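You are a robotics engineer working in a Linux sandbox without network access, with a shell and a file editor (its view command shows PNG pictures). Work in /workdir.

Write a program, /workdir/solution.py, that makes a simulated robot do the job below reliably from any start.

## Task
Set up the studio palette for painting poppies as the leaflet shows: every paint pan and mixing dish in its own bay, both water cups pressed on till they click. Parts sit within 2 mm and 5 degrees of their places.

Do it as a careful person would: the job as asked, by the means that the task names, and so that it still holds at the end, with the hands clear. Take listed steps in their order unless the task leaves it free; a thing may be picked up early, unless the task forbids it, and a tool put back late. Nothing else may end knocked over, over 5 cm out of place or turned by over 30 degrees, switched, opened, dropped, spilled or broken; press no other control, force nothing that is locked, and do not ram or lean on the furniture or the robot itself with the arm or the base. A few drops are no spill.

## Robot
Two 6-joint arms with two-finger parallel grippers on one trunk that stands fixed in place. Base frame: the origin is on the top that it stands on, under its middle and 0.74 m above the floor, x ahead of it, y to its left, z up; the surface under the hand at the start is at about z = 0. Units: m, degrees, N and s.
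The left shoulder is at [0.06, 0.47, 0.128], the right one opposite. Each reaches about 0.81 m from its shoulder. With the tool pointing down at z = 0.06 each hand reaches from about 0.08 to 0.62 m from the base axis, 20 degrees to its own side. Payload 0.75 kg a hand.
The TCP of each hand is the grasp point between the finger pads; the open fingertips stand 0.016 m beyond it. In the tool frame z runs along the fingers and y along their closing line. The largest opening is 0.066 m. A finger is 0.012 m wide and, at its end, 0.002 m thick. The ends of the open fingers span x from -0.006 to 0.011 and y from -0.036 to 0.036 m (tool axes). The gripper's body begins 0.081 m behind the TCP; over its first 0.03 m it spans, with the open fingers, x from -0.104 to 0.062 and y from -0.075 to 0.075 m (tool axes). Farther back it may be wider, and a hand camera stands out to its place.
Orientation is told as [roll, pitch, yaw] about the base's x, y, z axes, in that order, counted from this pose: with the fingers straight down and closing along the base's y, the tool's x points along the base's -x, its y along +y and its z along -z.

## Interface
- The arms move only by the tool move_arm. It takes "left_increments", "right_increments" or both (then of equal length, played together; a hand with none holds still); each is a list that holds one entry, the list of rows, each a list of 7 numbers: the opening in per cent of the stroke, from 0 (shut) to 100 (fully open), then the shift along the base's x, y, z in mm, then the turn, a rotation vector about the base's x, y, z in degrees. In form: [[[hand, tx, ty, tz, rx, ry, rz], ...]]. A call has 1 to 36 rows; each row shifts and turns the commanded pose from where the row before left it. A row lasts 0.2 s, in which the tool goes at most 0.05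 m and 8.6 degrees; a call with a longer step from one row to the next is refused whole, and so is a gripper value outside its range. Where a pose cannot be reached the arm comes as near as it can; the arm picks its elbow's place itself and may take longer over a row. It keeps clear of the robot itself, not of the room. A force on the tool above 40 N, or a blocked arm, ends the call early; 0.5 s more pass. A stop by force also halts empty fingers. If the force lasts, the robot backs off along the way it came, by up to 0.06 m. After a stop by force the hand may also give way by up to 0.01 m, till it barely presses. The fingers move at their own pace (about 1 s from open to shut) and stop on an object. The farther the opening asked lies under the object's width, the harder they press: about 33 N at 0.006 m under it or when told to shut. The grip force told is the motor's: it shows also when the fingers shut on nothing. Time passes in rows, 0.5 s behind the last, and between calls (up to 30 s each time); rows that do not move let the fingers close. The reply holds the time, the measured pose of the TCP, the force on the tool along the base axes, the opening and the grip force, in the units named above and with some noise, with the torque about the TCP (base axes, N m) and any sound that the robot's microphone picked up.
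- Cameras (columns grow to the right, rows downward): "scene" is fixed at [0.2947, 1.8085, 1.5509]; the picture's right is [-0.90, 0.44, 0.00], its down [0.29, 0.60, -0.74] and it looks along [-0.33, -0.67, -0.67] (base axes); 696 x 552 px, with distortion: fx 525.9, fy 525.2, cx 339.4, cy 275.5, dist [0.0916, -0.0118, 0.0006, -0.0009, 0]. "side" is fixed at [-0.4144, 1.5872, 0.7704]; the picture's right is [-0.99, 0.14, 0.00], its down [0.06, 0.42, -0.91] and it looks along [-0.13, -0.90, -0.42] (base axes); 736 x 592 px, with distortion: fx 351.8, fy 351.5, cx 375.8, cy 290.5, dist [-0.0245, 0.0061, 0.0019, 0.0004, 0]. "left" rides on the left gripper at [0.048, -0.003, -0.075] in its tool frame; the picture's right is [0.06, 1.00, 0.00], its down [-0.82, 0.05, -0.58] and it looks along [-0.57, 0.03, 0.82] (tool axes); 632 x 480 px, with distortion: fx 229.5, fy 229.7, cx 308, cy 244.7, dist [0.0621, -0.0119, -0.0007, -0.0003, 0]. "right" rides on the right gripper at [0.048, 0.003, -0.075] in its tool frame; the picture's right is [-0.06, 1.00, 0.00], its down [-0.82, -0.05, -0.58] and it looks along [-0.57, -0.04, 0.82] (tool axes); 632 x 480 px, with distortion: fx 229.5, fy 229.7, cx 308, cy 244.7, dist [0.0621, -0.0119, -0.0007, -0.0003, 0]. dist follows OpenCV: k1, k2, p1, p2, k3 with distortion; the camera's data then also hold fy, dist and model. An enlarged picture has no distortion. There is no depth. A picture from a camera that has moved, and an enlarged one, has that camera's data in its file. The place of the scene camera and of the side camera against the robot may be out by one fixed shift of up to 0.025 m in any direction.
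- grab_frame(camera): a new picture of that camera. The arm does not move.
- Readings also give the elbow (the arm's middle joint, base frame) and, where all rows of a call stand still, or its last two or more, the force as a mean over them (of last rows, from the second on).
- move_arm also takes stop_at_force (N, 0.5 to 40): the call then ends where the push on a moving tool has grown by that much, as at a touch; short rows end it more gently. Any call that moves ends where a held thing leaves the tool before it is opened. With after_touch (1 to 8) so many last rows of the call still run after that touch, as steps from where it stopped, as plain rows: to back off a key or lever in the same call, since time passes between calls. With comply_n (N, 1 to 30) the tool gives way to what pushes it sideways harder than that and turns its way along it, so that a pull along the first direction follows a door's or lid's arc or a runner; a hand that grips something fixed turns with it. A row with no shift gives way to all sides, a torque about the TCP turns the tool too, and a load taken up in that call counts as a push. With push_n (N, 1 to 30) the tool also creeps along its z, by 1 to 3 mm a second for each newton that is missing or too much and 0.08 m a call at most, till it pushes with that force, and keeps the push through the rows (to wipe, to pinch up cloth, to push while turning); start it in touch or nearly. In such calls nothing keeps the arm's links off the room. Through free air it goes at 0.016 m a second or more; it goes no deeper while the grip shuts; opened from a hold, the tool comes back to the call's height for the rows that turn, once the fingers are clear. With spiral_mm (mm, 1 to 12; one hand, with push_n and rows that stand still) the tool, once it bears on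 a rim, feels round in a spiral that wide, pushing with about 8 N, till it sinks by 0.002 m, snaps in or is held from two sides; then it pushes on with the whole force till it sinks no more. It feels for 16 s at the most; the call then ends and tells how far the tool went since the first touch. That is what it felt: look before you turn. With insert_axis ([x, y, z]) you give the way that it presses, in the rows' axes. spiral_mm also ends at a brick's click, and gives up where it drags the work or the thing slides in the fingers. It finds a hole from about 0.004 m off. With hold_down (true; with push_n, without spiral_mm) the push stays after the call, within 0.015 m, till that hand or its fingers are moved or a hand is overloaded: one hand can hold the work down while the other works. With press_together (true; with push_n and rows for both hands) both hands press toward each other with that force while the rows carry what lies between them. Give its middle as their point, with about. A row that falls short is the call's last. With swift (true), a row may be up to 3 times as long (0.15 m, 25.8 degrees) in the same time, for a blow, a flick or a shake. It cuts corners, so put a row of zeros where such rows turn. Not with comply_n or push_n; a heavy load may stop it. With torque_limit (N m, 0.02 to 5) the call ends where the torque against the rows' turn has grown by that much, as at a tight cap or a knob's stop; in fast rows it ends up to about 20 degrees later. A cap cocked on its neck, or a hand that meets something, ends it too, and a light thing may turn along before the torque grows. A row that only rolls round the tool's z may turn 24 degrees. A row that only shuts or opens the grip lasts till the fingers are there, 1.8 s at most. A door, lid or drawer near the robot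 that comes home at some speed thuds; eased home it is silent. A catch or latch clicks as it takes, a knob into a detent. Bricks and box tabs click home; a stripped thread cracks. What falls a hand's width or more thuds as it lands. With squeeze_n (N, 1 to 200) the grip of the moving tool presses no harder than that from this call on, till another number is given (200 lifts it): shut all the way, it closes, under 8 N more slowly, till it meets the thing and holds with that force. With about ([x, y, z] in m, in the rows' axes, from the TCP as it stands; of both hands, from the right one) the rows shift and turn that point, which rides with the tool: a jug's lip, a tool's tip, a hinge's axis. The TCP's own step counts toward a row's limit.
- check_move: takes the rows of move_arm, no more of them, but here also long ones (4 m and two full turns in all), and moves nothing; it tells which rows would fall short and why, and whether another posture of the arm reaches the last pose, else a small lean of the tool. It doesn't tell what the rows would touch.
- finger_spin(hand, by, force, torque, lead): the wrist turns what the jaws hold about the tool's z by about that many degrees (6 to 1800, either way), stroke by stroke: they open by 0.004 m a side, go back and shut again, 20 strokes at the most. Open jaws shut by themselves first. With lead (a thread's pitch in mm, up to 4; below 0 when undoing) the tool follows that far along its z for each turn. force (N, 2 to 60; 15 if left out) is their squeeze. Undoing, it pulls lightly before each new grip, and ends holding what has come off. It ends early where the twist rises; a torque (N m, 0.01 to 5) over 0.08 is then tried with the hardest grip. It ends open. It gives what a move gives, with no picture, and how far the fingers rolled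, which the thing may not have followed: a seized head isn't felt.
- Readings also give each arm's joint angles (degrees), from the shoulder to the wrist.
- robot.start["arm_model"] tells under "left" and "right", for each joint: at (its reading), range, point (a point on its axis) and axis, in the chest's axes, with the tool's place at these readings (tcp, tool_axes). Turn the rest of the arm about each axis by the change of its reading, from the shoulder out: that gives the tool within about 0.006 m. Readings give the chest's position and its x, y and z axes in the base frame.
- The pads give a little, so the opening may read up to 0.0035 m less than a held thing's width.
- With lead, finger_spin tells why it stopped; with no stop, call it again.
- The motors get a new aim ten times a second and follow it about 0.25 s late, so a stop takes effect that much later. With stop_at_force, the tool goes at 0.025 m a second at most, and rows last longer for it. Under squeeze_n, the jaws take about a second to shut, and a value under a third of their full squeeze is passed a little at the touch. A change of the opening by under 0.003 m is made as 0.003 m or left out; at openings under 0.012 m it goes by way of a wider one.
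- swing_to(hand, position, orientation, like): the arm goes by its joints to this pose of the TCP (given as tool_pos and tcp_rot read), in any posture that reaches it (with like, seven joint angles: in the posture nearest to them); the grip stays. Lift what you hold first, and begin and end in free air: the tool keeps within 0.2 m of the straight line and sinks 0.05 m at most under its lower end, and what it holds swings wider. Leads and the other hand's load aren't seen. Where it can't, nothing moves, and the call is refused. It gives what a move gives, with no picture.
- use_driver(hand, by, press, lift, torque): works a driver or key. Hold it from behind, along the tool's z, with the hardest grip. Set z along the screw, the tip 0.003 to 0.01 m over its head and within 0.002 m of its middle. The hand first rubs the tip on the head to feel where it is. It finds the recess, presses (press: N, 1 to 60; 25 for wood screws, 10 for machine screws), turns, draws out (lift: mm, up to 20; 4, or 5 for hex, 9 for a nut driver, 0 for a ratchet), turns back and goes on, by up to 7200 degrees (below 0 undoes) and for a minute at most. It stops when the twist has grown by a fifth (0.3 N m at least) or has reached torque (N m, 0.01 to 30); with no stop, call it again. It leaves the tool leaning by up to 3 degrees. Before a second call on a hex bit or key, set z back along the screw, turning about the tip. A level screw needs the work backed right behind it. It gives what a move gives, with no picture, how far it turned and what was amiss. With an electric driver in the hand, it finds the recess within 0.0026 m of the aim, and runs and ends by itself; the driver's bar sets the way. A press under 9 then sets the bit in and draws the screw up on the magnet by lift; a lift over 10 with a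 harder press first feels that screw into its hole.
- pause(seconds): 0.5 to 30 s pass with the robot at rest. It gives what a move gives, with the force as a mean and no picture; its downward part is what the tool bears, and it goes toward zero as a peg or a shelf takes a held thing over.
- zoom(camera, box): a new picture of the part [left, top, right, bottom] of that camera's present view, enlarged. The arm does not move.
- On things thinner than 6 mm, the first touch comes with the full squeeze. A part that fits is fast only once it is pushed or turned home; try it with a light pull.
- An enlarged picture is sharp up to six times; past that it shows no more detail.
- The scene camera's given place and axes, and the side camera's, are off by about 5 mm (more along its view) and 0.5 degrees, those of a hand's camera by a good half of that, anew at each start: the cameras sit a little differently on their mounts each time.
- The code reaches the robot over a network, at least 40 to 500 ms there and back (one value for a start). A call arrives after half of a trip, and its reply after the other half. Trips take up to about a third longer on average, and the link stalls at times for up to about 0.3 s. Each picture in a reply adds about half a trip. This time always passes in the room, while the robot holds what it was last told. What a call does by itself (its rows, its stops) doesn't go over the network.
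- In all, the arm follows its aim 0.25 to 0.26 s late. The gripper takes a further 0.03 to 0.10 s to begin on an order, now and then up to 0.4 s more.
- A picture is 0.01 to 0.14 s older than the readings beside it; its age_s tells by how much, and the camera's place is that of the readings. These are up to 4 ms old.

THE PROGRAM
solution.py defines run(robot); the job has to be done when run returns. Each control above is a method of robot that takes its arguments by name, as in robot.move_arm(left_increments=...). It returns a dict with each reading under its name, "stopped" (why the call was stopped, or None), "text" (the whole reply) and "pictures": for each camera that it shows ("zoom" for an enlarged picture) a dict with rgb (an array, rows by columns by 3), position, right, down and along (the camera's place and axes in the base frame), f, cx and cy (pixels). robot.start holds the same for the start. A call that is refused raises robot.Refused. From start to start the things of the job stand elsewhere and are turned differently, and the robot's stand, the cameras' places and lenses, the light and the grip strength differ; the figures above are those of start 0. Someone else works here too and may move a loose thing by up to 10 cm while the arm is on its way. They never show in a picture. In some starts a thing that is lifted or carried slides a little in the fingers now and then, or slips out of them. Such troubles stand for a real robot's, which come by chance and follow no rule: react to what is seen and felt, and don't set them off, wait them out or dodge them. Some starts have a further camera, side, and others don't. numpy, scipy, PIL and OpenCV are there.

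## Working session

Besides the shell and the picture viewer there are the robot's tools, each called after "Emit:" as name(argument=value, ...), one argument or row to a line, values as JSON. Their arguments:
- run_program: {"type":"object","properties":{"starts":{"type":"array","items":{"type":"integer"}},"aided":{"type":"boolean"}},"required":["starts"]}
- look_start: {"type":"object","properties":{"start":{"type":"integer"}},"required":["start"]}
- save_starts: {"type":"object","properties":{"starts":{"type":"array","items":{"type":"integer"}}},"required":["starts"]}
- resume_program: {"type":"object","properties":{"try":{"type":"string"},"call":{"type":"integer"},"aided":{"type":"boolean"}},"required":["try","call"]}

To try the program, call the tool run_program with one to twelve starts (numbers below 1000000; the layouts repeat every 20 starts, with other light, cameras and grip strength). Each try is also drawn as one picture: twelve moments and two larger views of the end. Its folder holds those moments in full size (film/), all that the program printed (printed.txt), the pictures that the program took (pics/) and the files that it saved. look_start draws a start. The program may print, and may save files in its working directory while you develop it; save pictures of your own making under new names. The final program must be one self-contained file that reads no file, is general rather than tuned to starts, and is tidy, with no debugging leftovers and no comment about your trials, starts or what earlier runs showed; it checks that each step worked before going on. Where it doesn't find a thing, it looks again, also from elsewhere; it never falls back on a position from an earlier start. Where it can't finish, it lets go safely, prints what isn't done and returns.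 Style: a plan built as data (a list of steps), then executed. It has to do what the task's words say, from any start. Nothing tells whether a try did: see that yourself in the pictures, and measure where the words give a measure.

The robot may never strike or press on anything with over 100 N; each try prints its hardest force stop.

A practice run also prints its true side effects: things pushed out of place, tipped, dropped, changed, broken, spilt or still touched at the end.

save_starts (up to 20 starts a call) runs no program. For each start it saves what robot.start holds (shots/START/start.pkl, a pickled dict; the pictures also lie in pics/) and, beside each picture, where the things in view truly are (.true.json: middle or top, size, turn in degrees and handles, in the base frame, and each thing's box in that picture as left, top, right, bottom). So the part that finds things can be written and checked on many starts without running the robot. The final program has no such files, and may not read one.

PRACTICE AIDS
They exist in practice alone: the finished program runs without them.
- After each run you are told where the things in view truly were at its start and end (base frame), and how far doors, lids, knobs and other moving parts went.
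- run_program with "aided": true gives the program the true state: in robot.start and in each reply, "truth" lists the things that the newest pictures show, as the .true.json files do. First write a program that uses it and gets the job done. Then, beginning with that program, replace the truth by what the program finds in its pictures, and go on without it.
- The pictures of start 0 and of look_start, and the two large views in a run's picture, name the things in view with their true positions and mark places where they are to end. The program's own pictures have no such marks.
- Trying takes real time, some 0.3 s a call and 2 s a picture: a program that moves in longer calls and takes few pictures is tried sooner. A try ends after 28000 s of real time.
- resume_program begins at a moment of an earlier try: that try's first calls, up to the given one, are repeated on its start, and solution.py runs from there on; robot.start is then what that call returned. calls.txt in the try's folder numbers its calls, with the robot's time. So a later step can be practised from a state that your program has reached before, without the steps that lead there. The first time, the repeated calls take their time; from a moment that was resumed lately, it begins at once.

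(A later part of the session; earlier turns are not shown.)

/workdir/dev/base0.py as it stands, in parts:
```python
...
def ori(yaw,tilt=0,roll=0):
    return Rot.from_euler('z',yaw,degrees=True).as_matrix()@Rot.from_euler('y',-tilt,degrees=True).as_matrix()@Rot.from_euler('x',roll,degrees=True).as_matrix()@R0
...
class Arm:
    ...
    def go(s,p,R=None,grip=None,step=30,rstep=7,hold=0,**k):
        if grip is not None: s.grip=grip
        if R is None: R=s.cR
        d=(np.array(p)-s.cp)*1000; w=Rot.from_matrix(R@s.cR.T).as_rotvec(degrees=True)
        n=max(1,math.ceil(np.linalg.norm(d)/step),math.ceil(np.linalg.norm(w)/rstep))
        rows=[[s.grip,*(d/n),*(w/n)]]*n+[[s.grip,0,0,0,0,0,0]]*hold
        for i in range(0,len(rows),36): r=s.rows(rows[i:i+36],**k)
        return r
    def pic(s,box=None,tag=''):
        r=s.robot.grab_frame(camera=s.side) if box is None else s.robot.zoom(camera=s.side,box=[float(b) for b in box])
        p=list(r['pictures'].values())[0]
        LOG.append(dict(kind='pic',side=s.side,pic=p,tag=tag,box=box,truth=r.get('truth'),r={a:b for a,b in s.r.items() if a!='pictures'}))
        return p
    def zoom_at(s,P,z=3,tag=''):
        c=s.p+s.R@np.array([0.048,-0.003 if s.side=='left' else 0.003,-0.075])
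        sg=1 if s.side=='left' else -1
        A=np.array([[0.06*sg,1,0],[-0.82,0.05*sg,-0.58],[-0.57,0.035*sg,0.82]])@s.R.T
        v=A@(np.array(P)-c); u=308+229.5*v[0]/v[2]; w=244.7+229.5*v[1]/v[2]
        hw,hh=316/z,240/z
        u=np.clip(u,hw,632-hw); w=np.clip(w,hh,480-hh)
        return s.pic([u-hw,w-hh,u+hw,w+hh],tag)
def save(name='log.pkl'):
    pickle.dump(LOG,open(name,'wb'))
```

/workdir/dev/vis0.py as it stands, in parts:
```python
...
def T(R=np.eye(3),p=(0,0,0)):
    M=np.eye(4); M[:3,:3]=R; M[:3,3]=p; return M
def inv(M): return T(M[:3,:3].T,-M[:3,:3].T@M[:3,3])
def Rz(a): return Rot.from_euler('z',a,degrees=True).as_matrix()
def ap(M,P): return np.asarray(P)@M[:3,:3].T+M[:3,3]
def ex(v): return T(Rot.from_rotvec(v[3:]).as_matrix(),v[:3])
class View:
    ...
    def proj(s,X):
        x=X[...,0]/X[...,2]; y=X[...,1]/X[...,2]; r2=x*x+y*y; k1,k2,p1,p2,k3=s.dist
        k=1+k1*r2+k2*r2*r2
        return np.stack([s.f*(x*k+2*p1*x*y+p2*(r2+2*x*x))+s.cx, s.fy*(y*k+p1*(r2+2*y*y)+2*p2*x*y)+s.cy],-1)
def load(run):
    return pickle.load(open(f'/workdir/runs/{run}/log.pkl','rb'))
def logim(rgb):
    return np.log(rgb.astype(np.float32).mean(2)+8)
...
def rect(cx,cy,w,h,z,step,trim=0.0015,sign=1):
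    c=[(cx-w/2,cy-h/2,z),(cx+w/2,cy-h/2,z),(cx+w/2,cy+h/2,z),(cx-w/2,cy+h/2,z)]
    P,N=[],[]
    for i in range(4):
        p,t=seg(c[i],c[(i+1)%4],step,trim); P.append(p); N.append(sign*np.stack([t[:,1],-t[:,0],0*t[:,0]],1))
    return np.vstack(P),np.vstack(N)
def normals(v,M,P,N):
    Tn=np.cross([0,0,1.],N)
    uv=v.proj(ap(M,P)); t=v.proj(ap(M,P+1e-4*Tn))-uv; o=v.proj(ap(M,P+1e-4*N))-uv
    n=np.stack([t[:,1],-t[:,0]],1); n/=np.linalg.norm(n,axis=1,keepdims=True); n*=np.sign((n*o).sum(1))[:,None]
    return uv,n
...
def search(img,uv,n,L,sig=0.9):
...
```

View /workdir/v/a.png

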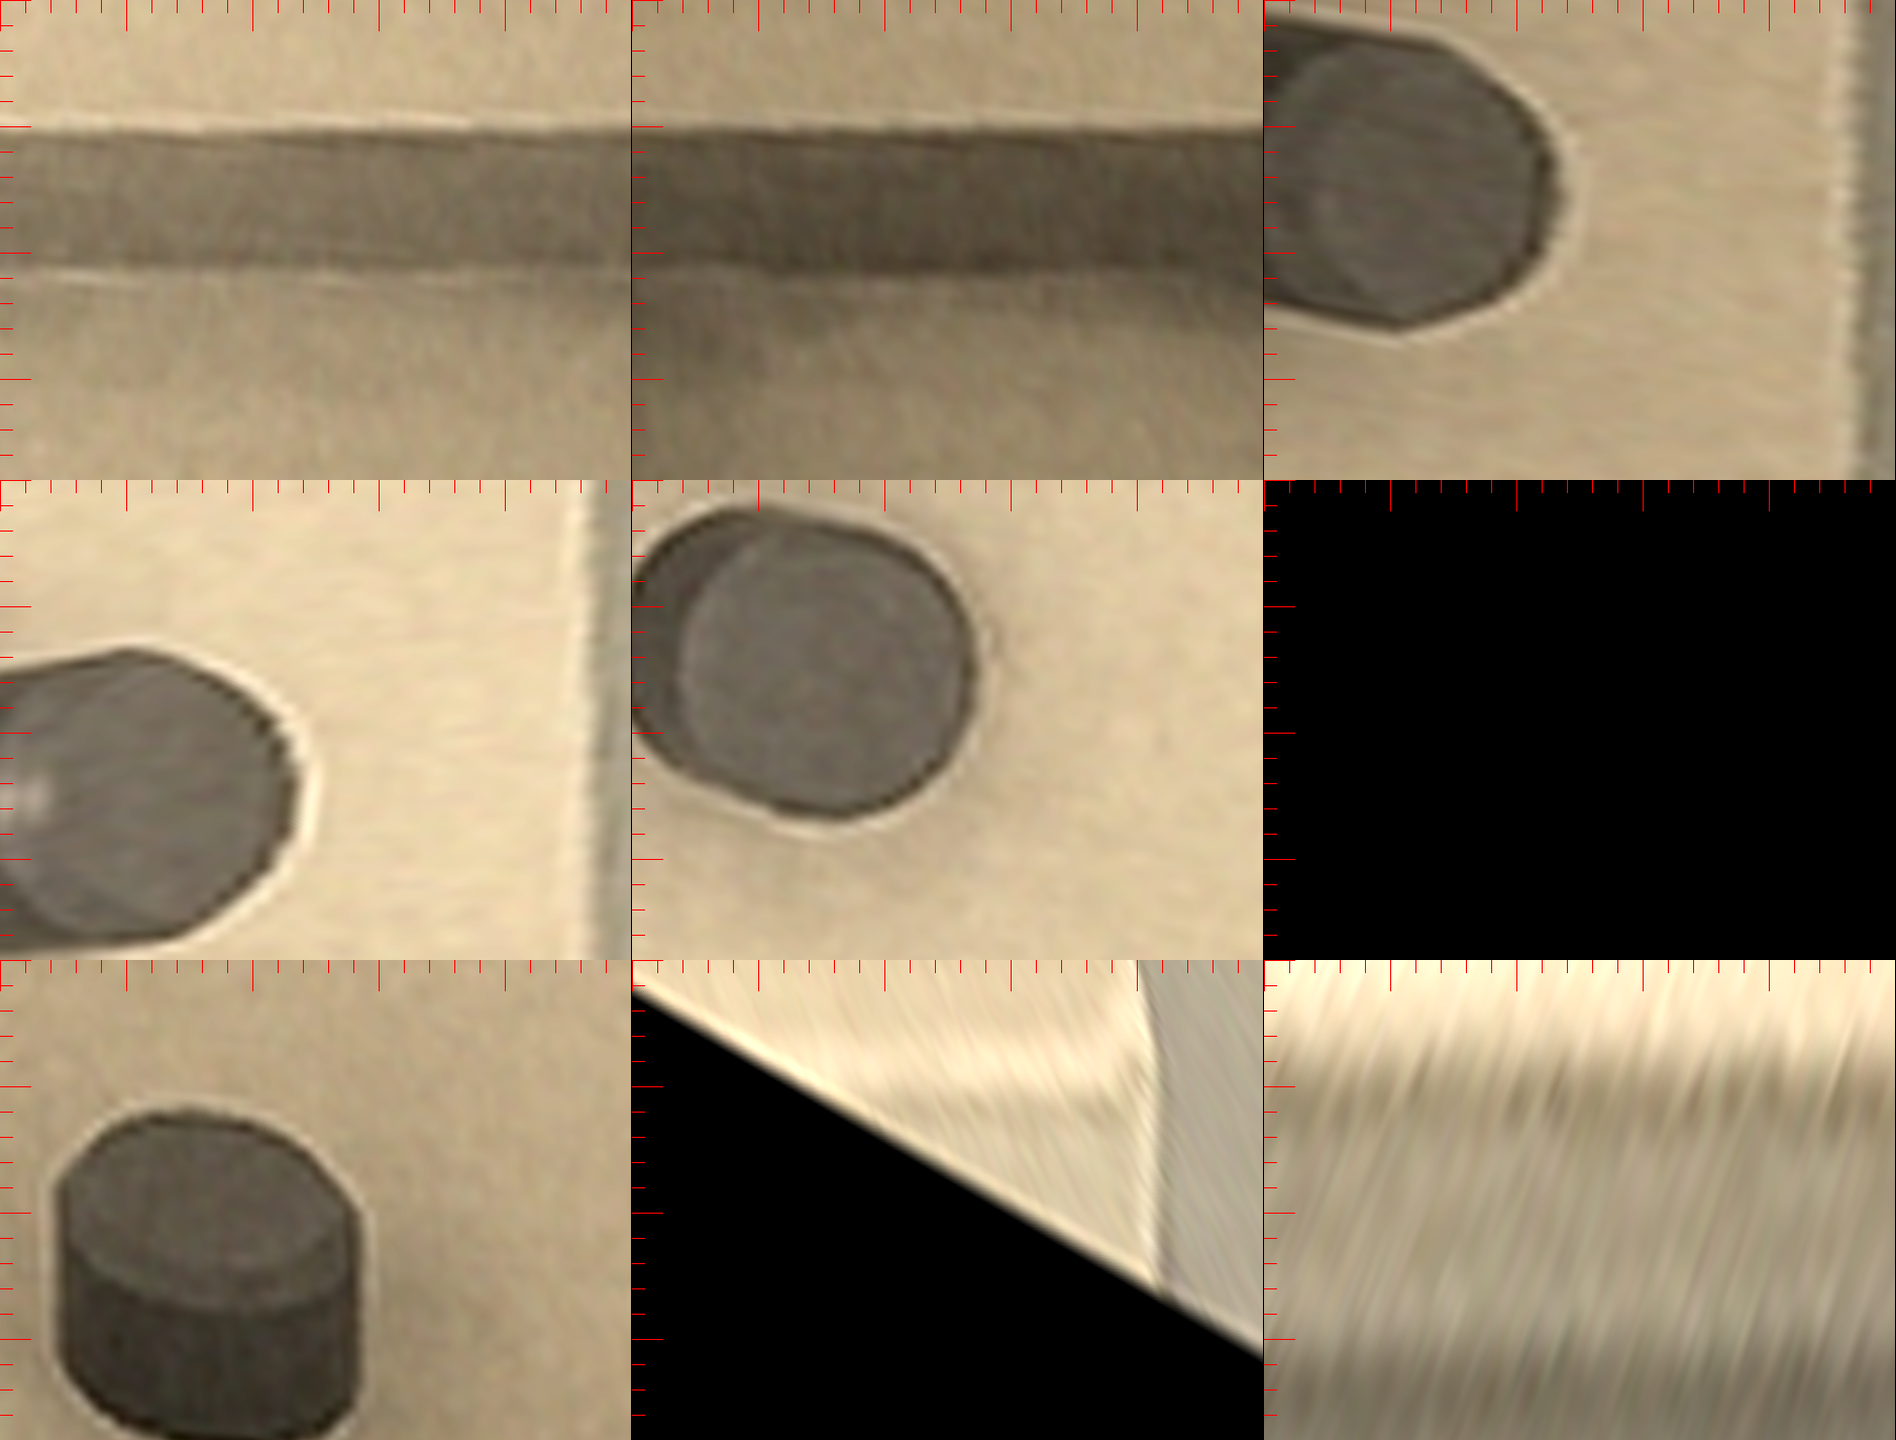

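```bash
cd /workdir; cat > dev/e2.py <<'E'
def run(robot):
    t0=time.time()
    pal=[t for t in robot.start['truth'] if t['name']=='studio palette'][0]
    c=np.array(pal['centre']); c[2]=0
    arms={'left':Arm(robot,'left'),'right':Arm(robot,'right')}
    rng=np.random.default_rng(1)
    for side,sg in (('left',1),('right',-1)):
        A=arms[side]; B=arms['right' if sg>0 else 'left']
        B.go([0.28,-sg*0.30,0.22],ori(0),hold=2)
        S=np.array([0.06,0.47*sg,0])
        n=0
        while n<22:
            yaw=-sg*rng.uniform(-30,130); tilt=rng.uniform(0,30); z=rng.uniform(0.07,0.2)
            R=ori(yaw,tilt)
            p=c-Rot.from_euler('z',yaw,degrees=True).apply([np.tan(np.radians(tilt+10))*z+rng.uniform(-.03,.05),rng.uniform(-.06,.06),0])+[0,0,z]
            w=p-0.2*R[:,2]-S-[0,0,0.128]
            if np.linalg.norm(w)>0.59 or np.linalg.norm(w[:2])<0.33 or p[0]>0.45 or p[0]<0.15: continue
            A.go(p,R,hold=2); A.pic(tag='pose'); n+=1
        # small steps
        yaw=-sg*90 if abs(abs(pal['yaw'])-90)<45 else 0
        R=ori(yaw,20); p=c+[-0.03,sg*0.03,0.05]
        A.go(p+[0,0,0.05],R); A.go(p,R,hold=2); A.zoom_at(p-[0,0,0.02],2,'step')
        for ax in range(3):
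            for d in [1]*5+[-1]*8+[1]*3:
                v=np.zeros(3); v[ax]=d*0.001
                A.go(A.cp+v,hold=1); 
                if sg>0: A.zoom_at(p-[0,0,0.02],2,'step')
        A.go(p+[0,0,0.1],R)
    print(time.time()-t0)
    save()
E
cat dev/base0.py dev/e2.py > solution.py
```

```text
(no output)
```

Emit:
run_program(
  starts=[8,11,6],
  aided=true,
)

```text
start 8: the program ran to its end; ended at 247 s after 242 calls; force stops 0; side effects: none; picture: runs/005_start8/film.png
truly, at the start (base frame, m): studio palette middle [0.376, -0.011, 0.01], turned -90.0 degrees; scarlet paint pan middle [0.187, -0.064, 0.008], turned -152.0 degrees; rose paint pan middle [0.207, 0.007, 0.008], turned -20.0 degrees; sienna paint pan middle [0.496, 0.249, 0.008], turned -100.0 degrees; orange paint pan middle [0.456, -0.399, 0.008], turned 104.0 degrees; lemon paint pan middle [0.099, 0.119, 0.008], turned 73.0 degrees; grey paint pan middle [0.148, -0.312, 0.008], turned -99.0 degrees; ultramarine paint pan middle [0.361, -0.241, 0.008], turned -118.0 degrees; turquoise paint pan middle [0.237, 0.334, 0.008], turned 4.0 degrees; sap green paint pan middle [0.241, 0.199, 0.008], turned 138.0 degrees; violet paint pan middle [0.113, -0.135, 0.008], turned -17.0 degrees; plain mixing dish middle [0.332, 0.271, 0.008], turned 58.0 degrees; divided mixing dish middle [0.433, -0.29, 0.008], turned -96.0 degrees; clip-on water cup middle [0.196, -0.149, 0.019], turned -93.0 degrees; clip-on water cup middle [0.221, 0.073, 0.019], turned 174.0 degrees; palette leaflet middle [0.593, -0.034, 0.133], turned -89.0 degrees
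truly, at the end (base frame, m): studio palette middle [0.376, -0.011, 0.01], turned -90.0 degrees; scarlet paint pan middle [0.187, -0.064, 0.008], turned -152.0 degrees; rose paint pan middle [0.207, 0.007, 0.008], turned -20.0 degrees; sienna paint pan middle [0.496, 0.249, 0.008], turned -100.0 degrees; orange paint pan middle [0.456, -0.399, 0.008], turned 104.0 degrees; lemon paint pan middle [0.099, 0.119, 0.008], turned 73.0 degrees; grey paint pan middle [0.148, -0.312, 0.008], turned -99.0 degrees; ultramarine paint pan middle [0.361, -0.241, 0.008], turned -118.0 degrees; turquoise paint pan middle [0.237, 0.334, 0.008], turned 4.0 degrees; sap green paint pan middle [0.241, 0.199, 0.008], turned 138.0 degrees; violet paint pan middle [0.113, -0.135, 0.008], turned -17.0 degrees; plain mixing dish middle [0.332, 0.271, 0.008], turned 58.0 degrees; divided mixing dish middle [0.433, -0.29, 0.008], turned -96.0 degrees; clip-on water cup middle [0.196, -0.149, 0.019], turned -93.0 degrees; clip-on water cup middle [0.221, 0.073, 0.019], turned 174.0 degrees; palette leaflet middle [0.593, -0.034, 0.133], turned -89.0 degrees
181.78281497955322

start 11: the program ran to its end; ended at 249 s after 242 calls; force stops 0; side effects: none; picture: runs/005_start11/film.png
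truly, at the start (base frame, m): studio palette middle [0.365, -0.001, 0.01], turned 173.0 degrees; scarlet paint pan middle [0.372, -0.172, 0.008], turned -80.0 degrees; rose paint pan middle [0.121, 0.074, 0.008], turned -49.0 degrees; sienna paint pan middle [0.303, 0.149, 0.008], turned -112.0 degrees; orange paint pan middle [0.289, -0.183, 0.008], turned 0.0 degrees; lemon paint pan middle [0.282, 0.253, 0.008], turned -74.0 degrees; grey paint pan middle [0.379, -0.293, 0.008], turned 19.0 degrees; ultramarine paint pan middle [0.507, -0.317, 0.008], turned -67.0 degrees; turquoise paint pan middle [0.35, 0.24, 0.008], turned -71.0 degrees; sap green paint pan middle [0.335, 0.332, 0.008], turned 8.0 degrees; violet paint pan middle [0.459, -0.258, 0.008], turned -74.0 degrees; plain mixing dish middle [0.441, 0.258, 0.008], turned 65.0 degrees; divided mixing dish middle [0.599, -0.264, 0.008], turned 118.0 degrees; clip-on water cup middle [0.442, 0.163, 0.019], turned -92.0 degrees; clip-on water cup middle [0.299, -0.256, 0.019], turned -40.0 degrees; palette leaflet middle [0.634, 0.06, 0.133], turned -92.0 degrees
truly, at the end (base frame, m): studio palette middle [0.365, -0.001, 0.01], turned 173.0 degrees; scarlet paint pan middle [0.372, -0.172, 0.008], turned -80.0 degrees; rose paint pan middle [0.121, 0.074, 0.008], turned -49.0 degrees; sienna paint pan middle [0.303, 0.149, 0.008], turned -112.0 degrees; orange paint pan middle [0.289, -0.183, 0.008], turned 0.0 degrees; lemon paint pan middle [0.282, 0.253, 0.008], turned -74.0 degrees; grey paint pan middle [0.379, -0.293, 0.008], turned 19.0 degrees; ultramarine paint pan middle [0.507, -0.317, 0.008], turned -67.0 degrees; turquoise paint pan middle [0.35, 0.24, 0.008], turned -71.0 degrees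; sap green paint pan middle [0.335, 0.332, 0.008], turned 8.0 degrees; violet paint pan middle [0.459, -0.258, 0.008], turned -74.0 degrees; plain mixing dish middle [0.441, 0.258, 0.008], turned 65.0 degrees; divided mixing dish middle [0.599, -0.264, 0.008], turned 118.0 degrees; clip-on water cup middle [0.442, 0.163, 0.019], turned -92.0 degrees; clip-on water cup middle [0.299, -0.256, 0.019], turned -40.0 degrees; medium poppy stem middle [0.446, 0.452, 0.076], turned -90.0 degrees
180.54331946372986

start 6: the program ran to its end; ended at 274 s after 242 calls; force stops 0; side effects: none; picture: runs/005_start6/film.png
truly, at the start (base frame, m): studio palette middle [0.309, 0.02, 0.01], turned -2.0 degrees; scarlet paint pan middle [0.329, -0.165, 0.008], turned 46.0 degrees; rose paint pan middle [0.454, 0.371, 0.008], turned -101.0 degrees; sienna paint pan middle [0.193, 0.261, 0.008], turned 97.0 degrees; orange paint pan middle [0.402, -0.245, 0.008], turned -84.0 degrees; lemon paint pan middle [0.238, 0.169, 0.008], turned 146.0 degrees; grey paint pan middle [0.147, -0.326, 0.008], turned -175.0 degrees; ultramarine paint pan middle [0.189, -0.153, 0.008], turned -139.0 degrees; turquoise paint pan middle [0.35, 0.352, 0.008], turned 124.0 degrees; sap green paint pan middle [0.449, 0.296, 0.008], turned -11.0 degrees; violet paint pan middle [0.332, -0.229, 0.008], turned 130.0 degrees; plain mixing dish middle [0.458, 0.194, 0.008], turned -1.0 degrees; divided mixing dish middle [0.509, -0.351, 0.008], turned 137.0 degrees; clip-on water cup middle [0.608, 0.266, 0.019], turned 155.0 degrees; clip-on water cup middle [0.145, -0.22, 0.019], turned 140.0 degrees; palette leaflet middle [0.642, -0.015, 0.133], turned -90.0 degrees
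truly, at the end (base frame, m): studio palette middle [0.309, 0.02, 0.01], turned -2.0 degrees; scarlet paint pan middle [0.329, -0.165, 0.008], turned 46.0 degrees; rose paint pan middle [0.454, 0.371, 0.008], turned -101.0 degrees; orange paint pan middle [0.402, -0.245, 0.008], turned -84.0 degrees; lemon paint pan middle [0.238, 0.169, 0.008], turned 146.0 degrees; grey paint pan middle [0.147, -0.326, 0.008], turned -175.0 degrees; ultramarine paint pan middle [0.189, -0.153, 0.008], turned -139.0 degrees; turquoise paint pan middle [0.35, 0.352, 0.008], turned 124.0 degrees; sap green paint pan middle [0.449, 0.296, 0.008], turned -11.0 degrees; violet paint pan middle [0.332, -0.229, 0.008], turned 130.0 degrees; plain mixing dish middle [0.458, 0.194, 0.008], turned -1.0 degrees; divided mixing dish middle [0.509, -0.351, 0.008], turned 137.0 degrees; clip-on water cup middle [0.608, 0.266, 0.019], turned 155.0 degrees; clip-on water cup middle [0.145, -0.22, 0.019], turned 140.0 degrees; medium poppy stem middle [0.446, 0.452, 0.076], turned -90.0 degrees; stamen ring middle [0.313, 0.476, 0.004], turned -90.0 degrees
238.72482323646545
```

```bash
cd /workdir; ls runs
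```

```text
002_start2
003_start0
004_start6
005_start11
005_start6
005_start8
```

```bash
cd /workdir; cat >> dev/vis0.py <<'E'
def palmodel():
    P,N=[],[]
    for sy in(1,-1):
        for i in range(-2,3):
            p,n=rect(-.027+.036*i,sy*.062,.027,.037,0,.003); P.append(p);N.append(n)
    for sx in(1,-1):
        p,n=rect(-.027+sx*.0445,0,.083,.057,0,.003); P.append(p);N.append(n)
    p,n=rect(0,0,.2459,.1759,0,.003,.012,-1); P.append(p);N.append(n)
    return np.vstack(P),np.vstack(N)
PP,PN=palmodel()
def palfit(v,M,Ls,glob=False):
    img=logim(v.rgb); gm=ndi.minimum_filter(cv2.GaussianBlur(v.rgb.mean(2),(0,0),2),9)>42
    def ok(uv,M):
        m=(uv[:,0]>4)&(uv[:,0]<v.w-5)&(uv[:,1]>4)&(uv[:,1]<v.h-5)&(ap(M,PP)[:,2]>0.02)
        m[m]=gm[uv[m,1].astype(int),uv[m,0].astype(int)]; return m
    def run(M,Ls):
      for Lr in Ls:
        uv,n=normals(v,M,PP,PN); m=ok(uv,M); 
        if m.sum()<20: return M,0,9
        d,st=search(img,uv[m],n[m],Lr)
        g=st>0.015; tgt=(uv[m]+d[:,None]*n[m])[g]; idx=np.where(m)[0][g]
        f=lambda M:((v.proj(ap(M,PP[idx]))-tgt)*n[idx]).sum(1)
        for it in range(3):
            r=f(M); J=np.stack([(f(M@ex(e*1e-5))-r)/1e-5 for e in np.eye(6)],1)
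            w=1/(1+(r/max(0.3,Lr/4))**2); M=M@ex(-np.linalg.solve((J*w[:,None]).T@J+1e3*np.eye(6),(J*w[:,None]).T@r))
      r=f(M); return M,(abs(r)<0.5).sum(),np.median(abs(r))
    if not glob: return run(M,Ls)
    gx=cv2.Sobel(cv2.GaussianBlur(img,(0,0),2),cv2.CV_32F,1,0)/8; gy=cv2.Sobel(cv2.GaussianBlur(img,(0,0),2),cv2.CV_32F,0,1)/8
    c=[]
    for dw in (-.05,0,.05):
      for du in np.arange(-.13,.131,.013):
        for dv in np.arange(-.13,.131,.013):
            Mi=T(Rot.from_rotvec([du,dv,dw]).as_matrix())@M
            uv,n=normals(v,Mi,PP,PN); m=ok(uv,Mi); u=uv[m].round().astype(int)
            c.append((np.clip(gx[u[:,1],u[:,0]]*n[m,0]+gy[u[:,1],u[:,0]]*n[m,1],-.03,.03).sum(),Mi))
    c.sort(key=lambda a:-a[0])
    return max((run(Mi,Ls) for _,Mi in c[:4]),key=lambda a:a[1])
R0=np.diag([-1.,1.,-1.])
def rpy(r,p,y): return Rot.from_euler('xyz',[r,p,y],degrees=True).as_matrix()@R0
E
cat > dev/an2.py <<'E'
import sys; sys.path.insert(0,'dev')
from vis0 import *
np.set_printoptions(suppress=True,linewidth=200)
for run in sys.argv[1:]:
    L=load(run); out=[]
    last={}
    for i,e in enumerate(L):
        if e['kind']=='move': last[e['side']]=e; continue
        pal=[t for t in (e['truth'] or []) if t['name']=='studio palette']
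        if pal: Wp=T(Rz(pal[0]['yaw']),(*pal[0]['centre'][:2],0.014))
        v=View(e['pic']); s=e['side']
        if e['tag']=='pose' or out[-1]['tag']=='pose': M,n,r=palfit(v,inv(v.pose)@Wp,[8,6,4,3,2,2],True)
        else: M,n,r=palfit(v,inv(v.pose)@out[-1]['cam']@out[-1]['M'],[6,4,3,2,2])
        true=Wp@inv(M); E=true[:3,:3]@v.pose[:3,:3].T
        out.append(dict(tag=e['tag'],side=s,cam=v.pose,M=M,Wp=Wp,r=e['r'],n=n,cp=last[s]['cp'],cR=last[s]['cR']))
        if e['tag']=='pose': print(s,np.array(e['r'][s+'_joint angles']),n,round(r,2),((true[:3,3]-v.pose[:3,3])*1000).round(1),Rot.from_matrix(E).as_rotvec(degrees=True).round(2))
    pickle.dump(out,open(f'dev/{run}.pkl','wb'))
E
time python3 dev/an2.py 005_start8 > v/8.txt & python3 dev/an2.py 005_start11 005_start6 > v/11.txt; wait; cat v/8.txt; head -44 v/11.txt
```

```text
left [ 55.6   9.    0.  111.5  -1.6  32.2   4.5] 664 0.17 [-2.7  3.5  4.6] [-5.11  1.83  4.85]
left [ 57.    8.8   0.  103.7 -10.1  45.3  24.8] 728 0.11 [-5.   3.2  4.3] [-5.25  2.05  3.99]
left [ 44.3  26.5   0.   75.9  13.5  68.2 -50.3] 726 0.14 [-0.4  3.4  3. ] [-5.04  1.05  4.49]
left [54.2 39.7  0.  50.  -0.1 86.7 11.4] 685 0.1 [-3.3  4.5  3.5] [-5.01  1.56  3.06]
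left [ 53.7  19.7   0.   82.8   6.2  73.  -37.9] 649 0.13 [-1.7  2.3  2.1] [-4.91  1.62  4.18]
left [ 56.7  24.6   0.   80.3  10.2  62.5 -33.3] 548 0.14 [-1.6  2.7  3.2] [-4.82  1.99  4.48]
left [58.5 28.5  0.  63.8  0.5 84.5  5.8] 728 0.08 [-3.5  3.8  3.3] [-4.84  1.92  3.24]
left [ 54.6   9.6   0.   97.9  11.5  50.4 -23.8] 741 0.13 [-1.6  3.2  4.4] [-4.97  2.02  4.59]
left [62.4 21.6  0.  72.9 -2.1 70.6 10.8] 684 0.09 [-4.   3.8  4. ] [-4.98  2.51  3.21]
left [ 42.6  20.    0.   90.9  18.9  52.1 -46.2] 695 0.13 [0.3 4.3 4. ] [-4.88  0.94  5.19]
left [ 57.9  29.9   0.   58.3   3.7  85.5 -18.1] 665 0.09 [-2.4  3.5  2.5] [-4.94  2.05  3.09]
left [ 71.6  40.    0.   58.9 -25.3  82.7  94.4] 696 0.11 [-9.3  2.8  4.3] [-4.6   2.88  2.45]
left [60.9 40.5  0.  42.8 -0.9 93.8 23.3] 721 0.08 [-3.7  5.1  4. ] [-4.74  2.05  2.59]
left [ 55.2  15.    0.   80.6   5.4  73.9 -20.5] 721 0.09 [-2.9  2.5  3.1] [-5.02  1.89  3.65]
left [ 63.7  17.5   0.   92.3 -11.7  57.4  44.1] 710 0.11 [-6.4  3.   4.5] [-4.89  2.45  3.81]
left [63.1 43.6  0.  46.3 -1.8 88.7 51.5] 616 0.13 [-5.1  4.6  6.2] [-4.58  2.25  3.04]
left [ 67.5  39.8   0.   52.4 -11.4  86.6  77.1] 725 0.1 [-7.4  3.4  6.7] [-4.59  2.54  2.67]
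left [ 51.5   6.3   0.   98.3   7.6  52.2 -15.7] 794 0.09 [-2.4  3.1  4.5] [-5.22  1.79  4.23]
left [55.7 40.5  0.  53.4 -1.1 83.6 26.8] 630 0.12 [-3.8  4.5  4.4] [-4.91  1.63  3.31]
left [ 74.6  21.9   0.   69.  -14.   79.9  55.3] 696 0.08 [-7.4  4.   4.9] [-4.4   3.2   2.37]
left [ 41.9  15.5   0.   78.3  15.   76.1 -51.8] 798 0.12 [-0.9  3.   3.4] [-5.18  1.02  3.97]
left [ 64.4  46.1   0.   44.1 -14.8  87.9  81.8] 619 0.11 [-7.5  3.6  5.9] [-4.81  2.34  2.42]
right [ 50.8  19.3   0.   75.9   7.   79.7 -45.2] 721 0.1 [-3.3 -5.6  1.7] [ 3.73  1.66 -0.82]
right [ 43.4  27.2   0.   75.7  12.8  77.4 -83.7] 646 0.08 [-2.3 -6.4  1.6] [ 4.09  1.21 -1.45]
right [ 48.9  42.7   0.   45.7   4.7  88.3 -38.4] 667 0.09 [-2.  -6.6  1.8] [ 3.89  1.5  -0.4 ]
right [ 71.2   0.5   0.  110.2 -23.6  48.7  50.8] 770 0.07 [-5.1 -3.7  2.5] [ 2.02  2.46 -1.3 ]
right [57.4 15.1  0.  78.2 -7.6 77.3 39.1] 706 0.09 [-3.2 -4.1  3.9] [ 2.98  2.1  -0.34]
right [ 50.   23.7   0.   72.3   7.9  77.  -42.9] 735 0.09 [-3.  -5.7  2. ] [ 3.78  1.5  -0.93]
right [58.9 26.5  0.  70.7  0.7 82.6  7.9] 682 0.08 [-2.7 -4.4  3.8] [ 3.2   2.17 -0.71]
right [ 51.6  16.9   0.   95.3  10.4  59.4 -42.8] 468 0.28 [-4.6 -2.2  1.4] [ 3.33  0.95 -2.03]
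right [ 73.9  11.2   0.  105.6 -32.3  49.6  73.3] 655 0.11 [-4.6 -3.7  2.7] [ 1.6   2.69 -1.52]
right [ 45.3  12.9   0.   97.   18.1  61.2 -61.1] 669 0.1 [-3.2 -4.9  2.4] [ 3.73  1.02 -2.02]
right [60.8 29.3  0.  67.3 -3.1 73.4 19.9] 688 0.08 [-2.6 -4.2  4.5] [ 2.91  2.12 -0.74]
right [ 48.2  16.9   0.   80.3   2.9  72.6 -12.3] 726 0.07 [-3.7 -5.   2.6] [ 3.6   1.36 -0.85]
right [ 47.6  15.6   0.   95.1  14.5  57.4 -46.5] 734 0.1 [-3.1 -5.   2.5] [ 3.56  1.05 -1.99]
right [ 80.9  39.    0.   53.1 -28.8  92.8  97.9] 726 0.08 [-1.8 -3.4  3.3] [ 1.18  3.5  -0.04]
right [ 53.1  33.9   0.   65.8   0.8  79.9 -14.6] 666 0.11 [-3.1 -5.2  2.7] [ 3.51  1.69 -0.98]
right [ 74.5  39.8   0.   61.1 -29.1  75.6  85. ] 724 0.09 [-2.  -3.6  3.5] [ 1.6   3.09 -0.6 ]
right [ 57.3  34.1   0.   67.4   4.6  72.2 -28.7] 595 0.11 [-2.5 -5.3  2.5] [ 3.41  1.91 -1.19]
right [ 69.2  17.1   0.   89.  -16.1  69.7  73.3] 631 0.09 [-3.8 -2.6  4.4] [ 2.08  2.73 -1.04]
right [ 39.    3.7   0.   97.   18.6  70.9 -63.4] 755 0.11 [-3.6 -4.7  2.4] [ 3.97  0.73 -1.5 ]
right [ 64.7  45.7   0.   47.8 -10.5  84.5  76.4] 648 0.1 [-1.4 -3.4  6.1] [ 2.44  2.62 -0.36]
right [60.9 29.4  0.  77.9 -7.1 68.3 50.9] 667 0.1 [-2.8 -2.7  5.2] [ 2.65  2.13 -1.28]
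right [58.7 29.7  0.  66.7  0.7 83.2 -8.3] 715 0.09 [-2.9 -4.8  3.1] [ 3.29  2.14 -0.72]
left [ 56.    6.3   0.  115.4  -2.1  30.8   5.5] 615 0.18 [ 0.  -0.8 -1.2] [-1.64 -1.69 -1.73]
left [ 57.4   6.2   0.  107.1 -10.2  44.8  25.2] 733 0.13 [-1.9 -0.2 -1.9] [-1.6  -0.79 -2.5 ]
left [ 44.4  23.7   0.   80.3  13.7  66.7 -50.4] 734 0.16 [ 0.4 -1.9 -2.7] [-3.17 -1.99 -2.05]
left [54.3 35.5  0.  57.6  0.2 83.2 11.5] 636 0.16 [-0.8  1.1 -3.6] [-2.86 -0.16 -3.27]
left [ 54.1  16.9   0.   87.1   6.2  71.1 -37.7] 644 0.13 [-0.8 -3.  -4.3] [-3.28 -0.76 -2.55]
left [ 57.2  21.5   0.   85.2  10.3  60.6 -33.2] 568 0.16 [ 0.2 -3.2 -3.1] [-3.04 -1.29 -2.12]
left [59.1 25.3  0.  69.3  0.2 82.2  6.6] 715 0.09 [-1.2 -0.3 -4.2] [-2.94  0.1  -3.24]
left [ 55.1   6.8   0.  101.6  10.8  49.1 -22.9] 748 0.13 [ 0.1 -2.7 -1.6] [-2.42 -1.92 -1.8 ]
left [63.  18.7  0.  77.3 -2.3 69.3 11.8] 736 0.11 [-1.3 -1.2 -3.2] [-2.34 -0.43 -3.12]
left [ 42.8  17.5   0.   94.9  19.4  50.1 -47.1] 697 0.17 [ 1.4 -0.6 -1.3] [-2.39 -2.73 -1.26]
left [69.1 38.7  0.  46.3 -5.3 91.3 53.2] 586 0.14 [-2.3  1.3 -3.5] [-2.36  0.92 -3.82]
left [ 71.3  38.3   0.   44.4 -14.3  95.6  75.2] 760 0.12 [-4.2  1.4 -3.1] [-1.61  1.42 -4.15]
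left [ 58.6  27.3   0.   64.    3.   83.  -17.3] 682 0.12 [-0.3 -1.9 -4.3] [-3.14 -0.29 -3.24]
left [ 72.5  37.    0.   64.7 -25.6  80.8  96.6] 624 0.13 [-6.1  2.7 -3.3] [-0.96  2.28 -3.59]
left [ 52.9  44.8   0.   41.    3.5  90.4 -27.7] 589 0.16 [ 0.7 -0.8 -4.6] [-3.25 -0.51 -3.36]
left [61.3 37.8  0.  50.3 -0.6 89.9 23.4] 694 0.1 [-1.4  1.1 -3.7] [-2.96  0.4  -3.55]
left [ 55.5  12.3   0.   84.7   5.2  72.3 -20.2] 758 0.08 [-0.8 -2.6 -3.4] [-2.94 -0.89 -2.83]
left [ 64.5  15.    0.   96.9 -12.4  55.6  45.5] 731 0.13 [-3.3  0.2 -2.6] [-1.69  0.3  -2.86]
left [63.6 39.8  0.  53.6 -2.1 85.7 52.1] 681 0.1 [-2.8  2.1 -2.9] [-2.92  0.81 -3.41]
left [ 68.   36.4   0.   58.4 -11.2  84.   78.1] 726 0.14 [-4.5  1.8 -2.5] [-2.07  1.36 -3.62]
left [ 52.1   3.7   0.  102.1   7.3  50.7 -15.3] 818 0.1 [-0.5 -1.8 -1.3] [-2.19 -1.93 -2.01]
left [55.9 36.2  0.  61.3 -1.  79.6 27.1] 635 0.17 [-1.6  1.8 -3.5] [-2.86  0.09 -3.14]
right [ 69.8   6.5   0.   89.8 -13.3  72.9  52.2] 739 0.09 [-6.5 -4.2  6.8] [ 0.74  1.73 -0.08]
right [ 41.9  12.4   0.   82.9  14.8  74.7 -52.1] 782 0.12 [-2.2 -8.   7.8] [ 1.88  1.03 -0.15]
right [ 64.6  40.9   0.   54.2 -15.   83.2  83.3] 642 0.14 [-5.1 -0.3  9.2] [ 0.7   1.96 -0.08]
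right [ 52.6  20.8   0.   74.8   7.4  80.2 -43.9] 702 0.12 [-1.8 -8.1  8.2] [ 1.63  1.41 -0.13]
right [ 44.9  27.3   0.   74.8  12.9  78.3 -82. ] 633 0.13 [ 0.9 -8.   7.6] [ 1.91  1.23 -0.38]
right [ 50.3  42.5   0.   45.5   4.9  88.4 -37.3] 727 0.13 [-2.3 -7.9  8.3] [1.71 1.25 0.22]
right [ 73.3   1.6   0.  107.9 -23.9  50.1  52.7] 749 0.1 [-7.3 -5.7  6.2] [ 0.38  1.67 -0.69]
right [58.9 15.8  0.  76.1 -7.5 78.7 40.2] 769 0.08 [-6.6 -2.6  9.2] [0.91 1.63 0.  ]
right [ 51.1  23.7   0.   71.5   8.2  77.6 -41.4] 735 0.12 [-2.4 -8.4  8.1] [ 1.65  1.3  -0.12]
right [60.5 27.2  0.  69.   0.7 83.5  9.8] 670 0.08 [-4.6 -5.2  9.8] [ 1.18  1.62 -0.04]
right [ 53.4  16.8   0.   95.   10.2  59.5 -40.9] 581 0.17 [-2.7 -8.   8.1] [ 1.48  1.3  -0.75]
right [ 76.   12.1   0.  103.8 -32.6  51.6  74.8] 463 0.39 [-1.8 -6.6  3.2] [ 0.92  1.87 -0.63]
right [ 47.2  12.6   0.   96.5  17.9  61.5 -59.1] 644 0.14 [-1.3 -8.4  7.7] [ 1.69  1.11 -0.69]
right [62.4 29.6  0.  65.9 -3.4 74.2 21.3] 386 0.12 [ 7.3 -7.1  9. ] [ 0.98  1.52 -0.11]
right [ 49.9  16.8   0.   79.9   2.8  72.9 -10.5] 732 0.09 [-5.1 -6.3  8.3] [ 1.51  1.27 -0.17]
right [ 49.4  15.6   0.   94.4  13.9  57.7 -44.2] 676 0.14 [-2.8 -8.2  8. ] [ 1.54  1.14 -0.72]
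right [ 82.2  41.    0.   49.1 -28.9  95.   97.9] 739 0.12 [-6.1 -0.7  6.6] [-0.01  2.27  0.07]
right [ 54.5  34.6   0.   63.8   1.   81.1 -13.6] 684 0.14 [-3.8 -5.9  9.2] [ 1.41  1.44 -0.18]
right [ 75.9  41.3   0.   58.  -29.3  77.5  85.4] 687 0.12 [-7.1 -1.7  6.4] [ 0.21  2.02 -0.33]
right [ 58.6  34.4   0.   66.1   4.9  73.  -27.4] 494 0.17 [-2.7 -7.7  8.4] [ 1.34  1.51 -0.28]
right [ 71.1  17.7   0.   87.5 -16.5  70.6  75.2] 636 0.09 [-6.5 -1.6  8.7] [ 0.43  1.91 -0.48]
right [ 40.7   3.1   0.   97.3  18.8  70.5 -61.6] 712 0.1 [-1.4 -7.9  7.8] [ 1.86  1.02 -0.35]
real	0m28.352s
user	0m27.239s
sys	0m0.201s
```

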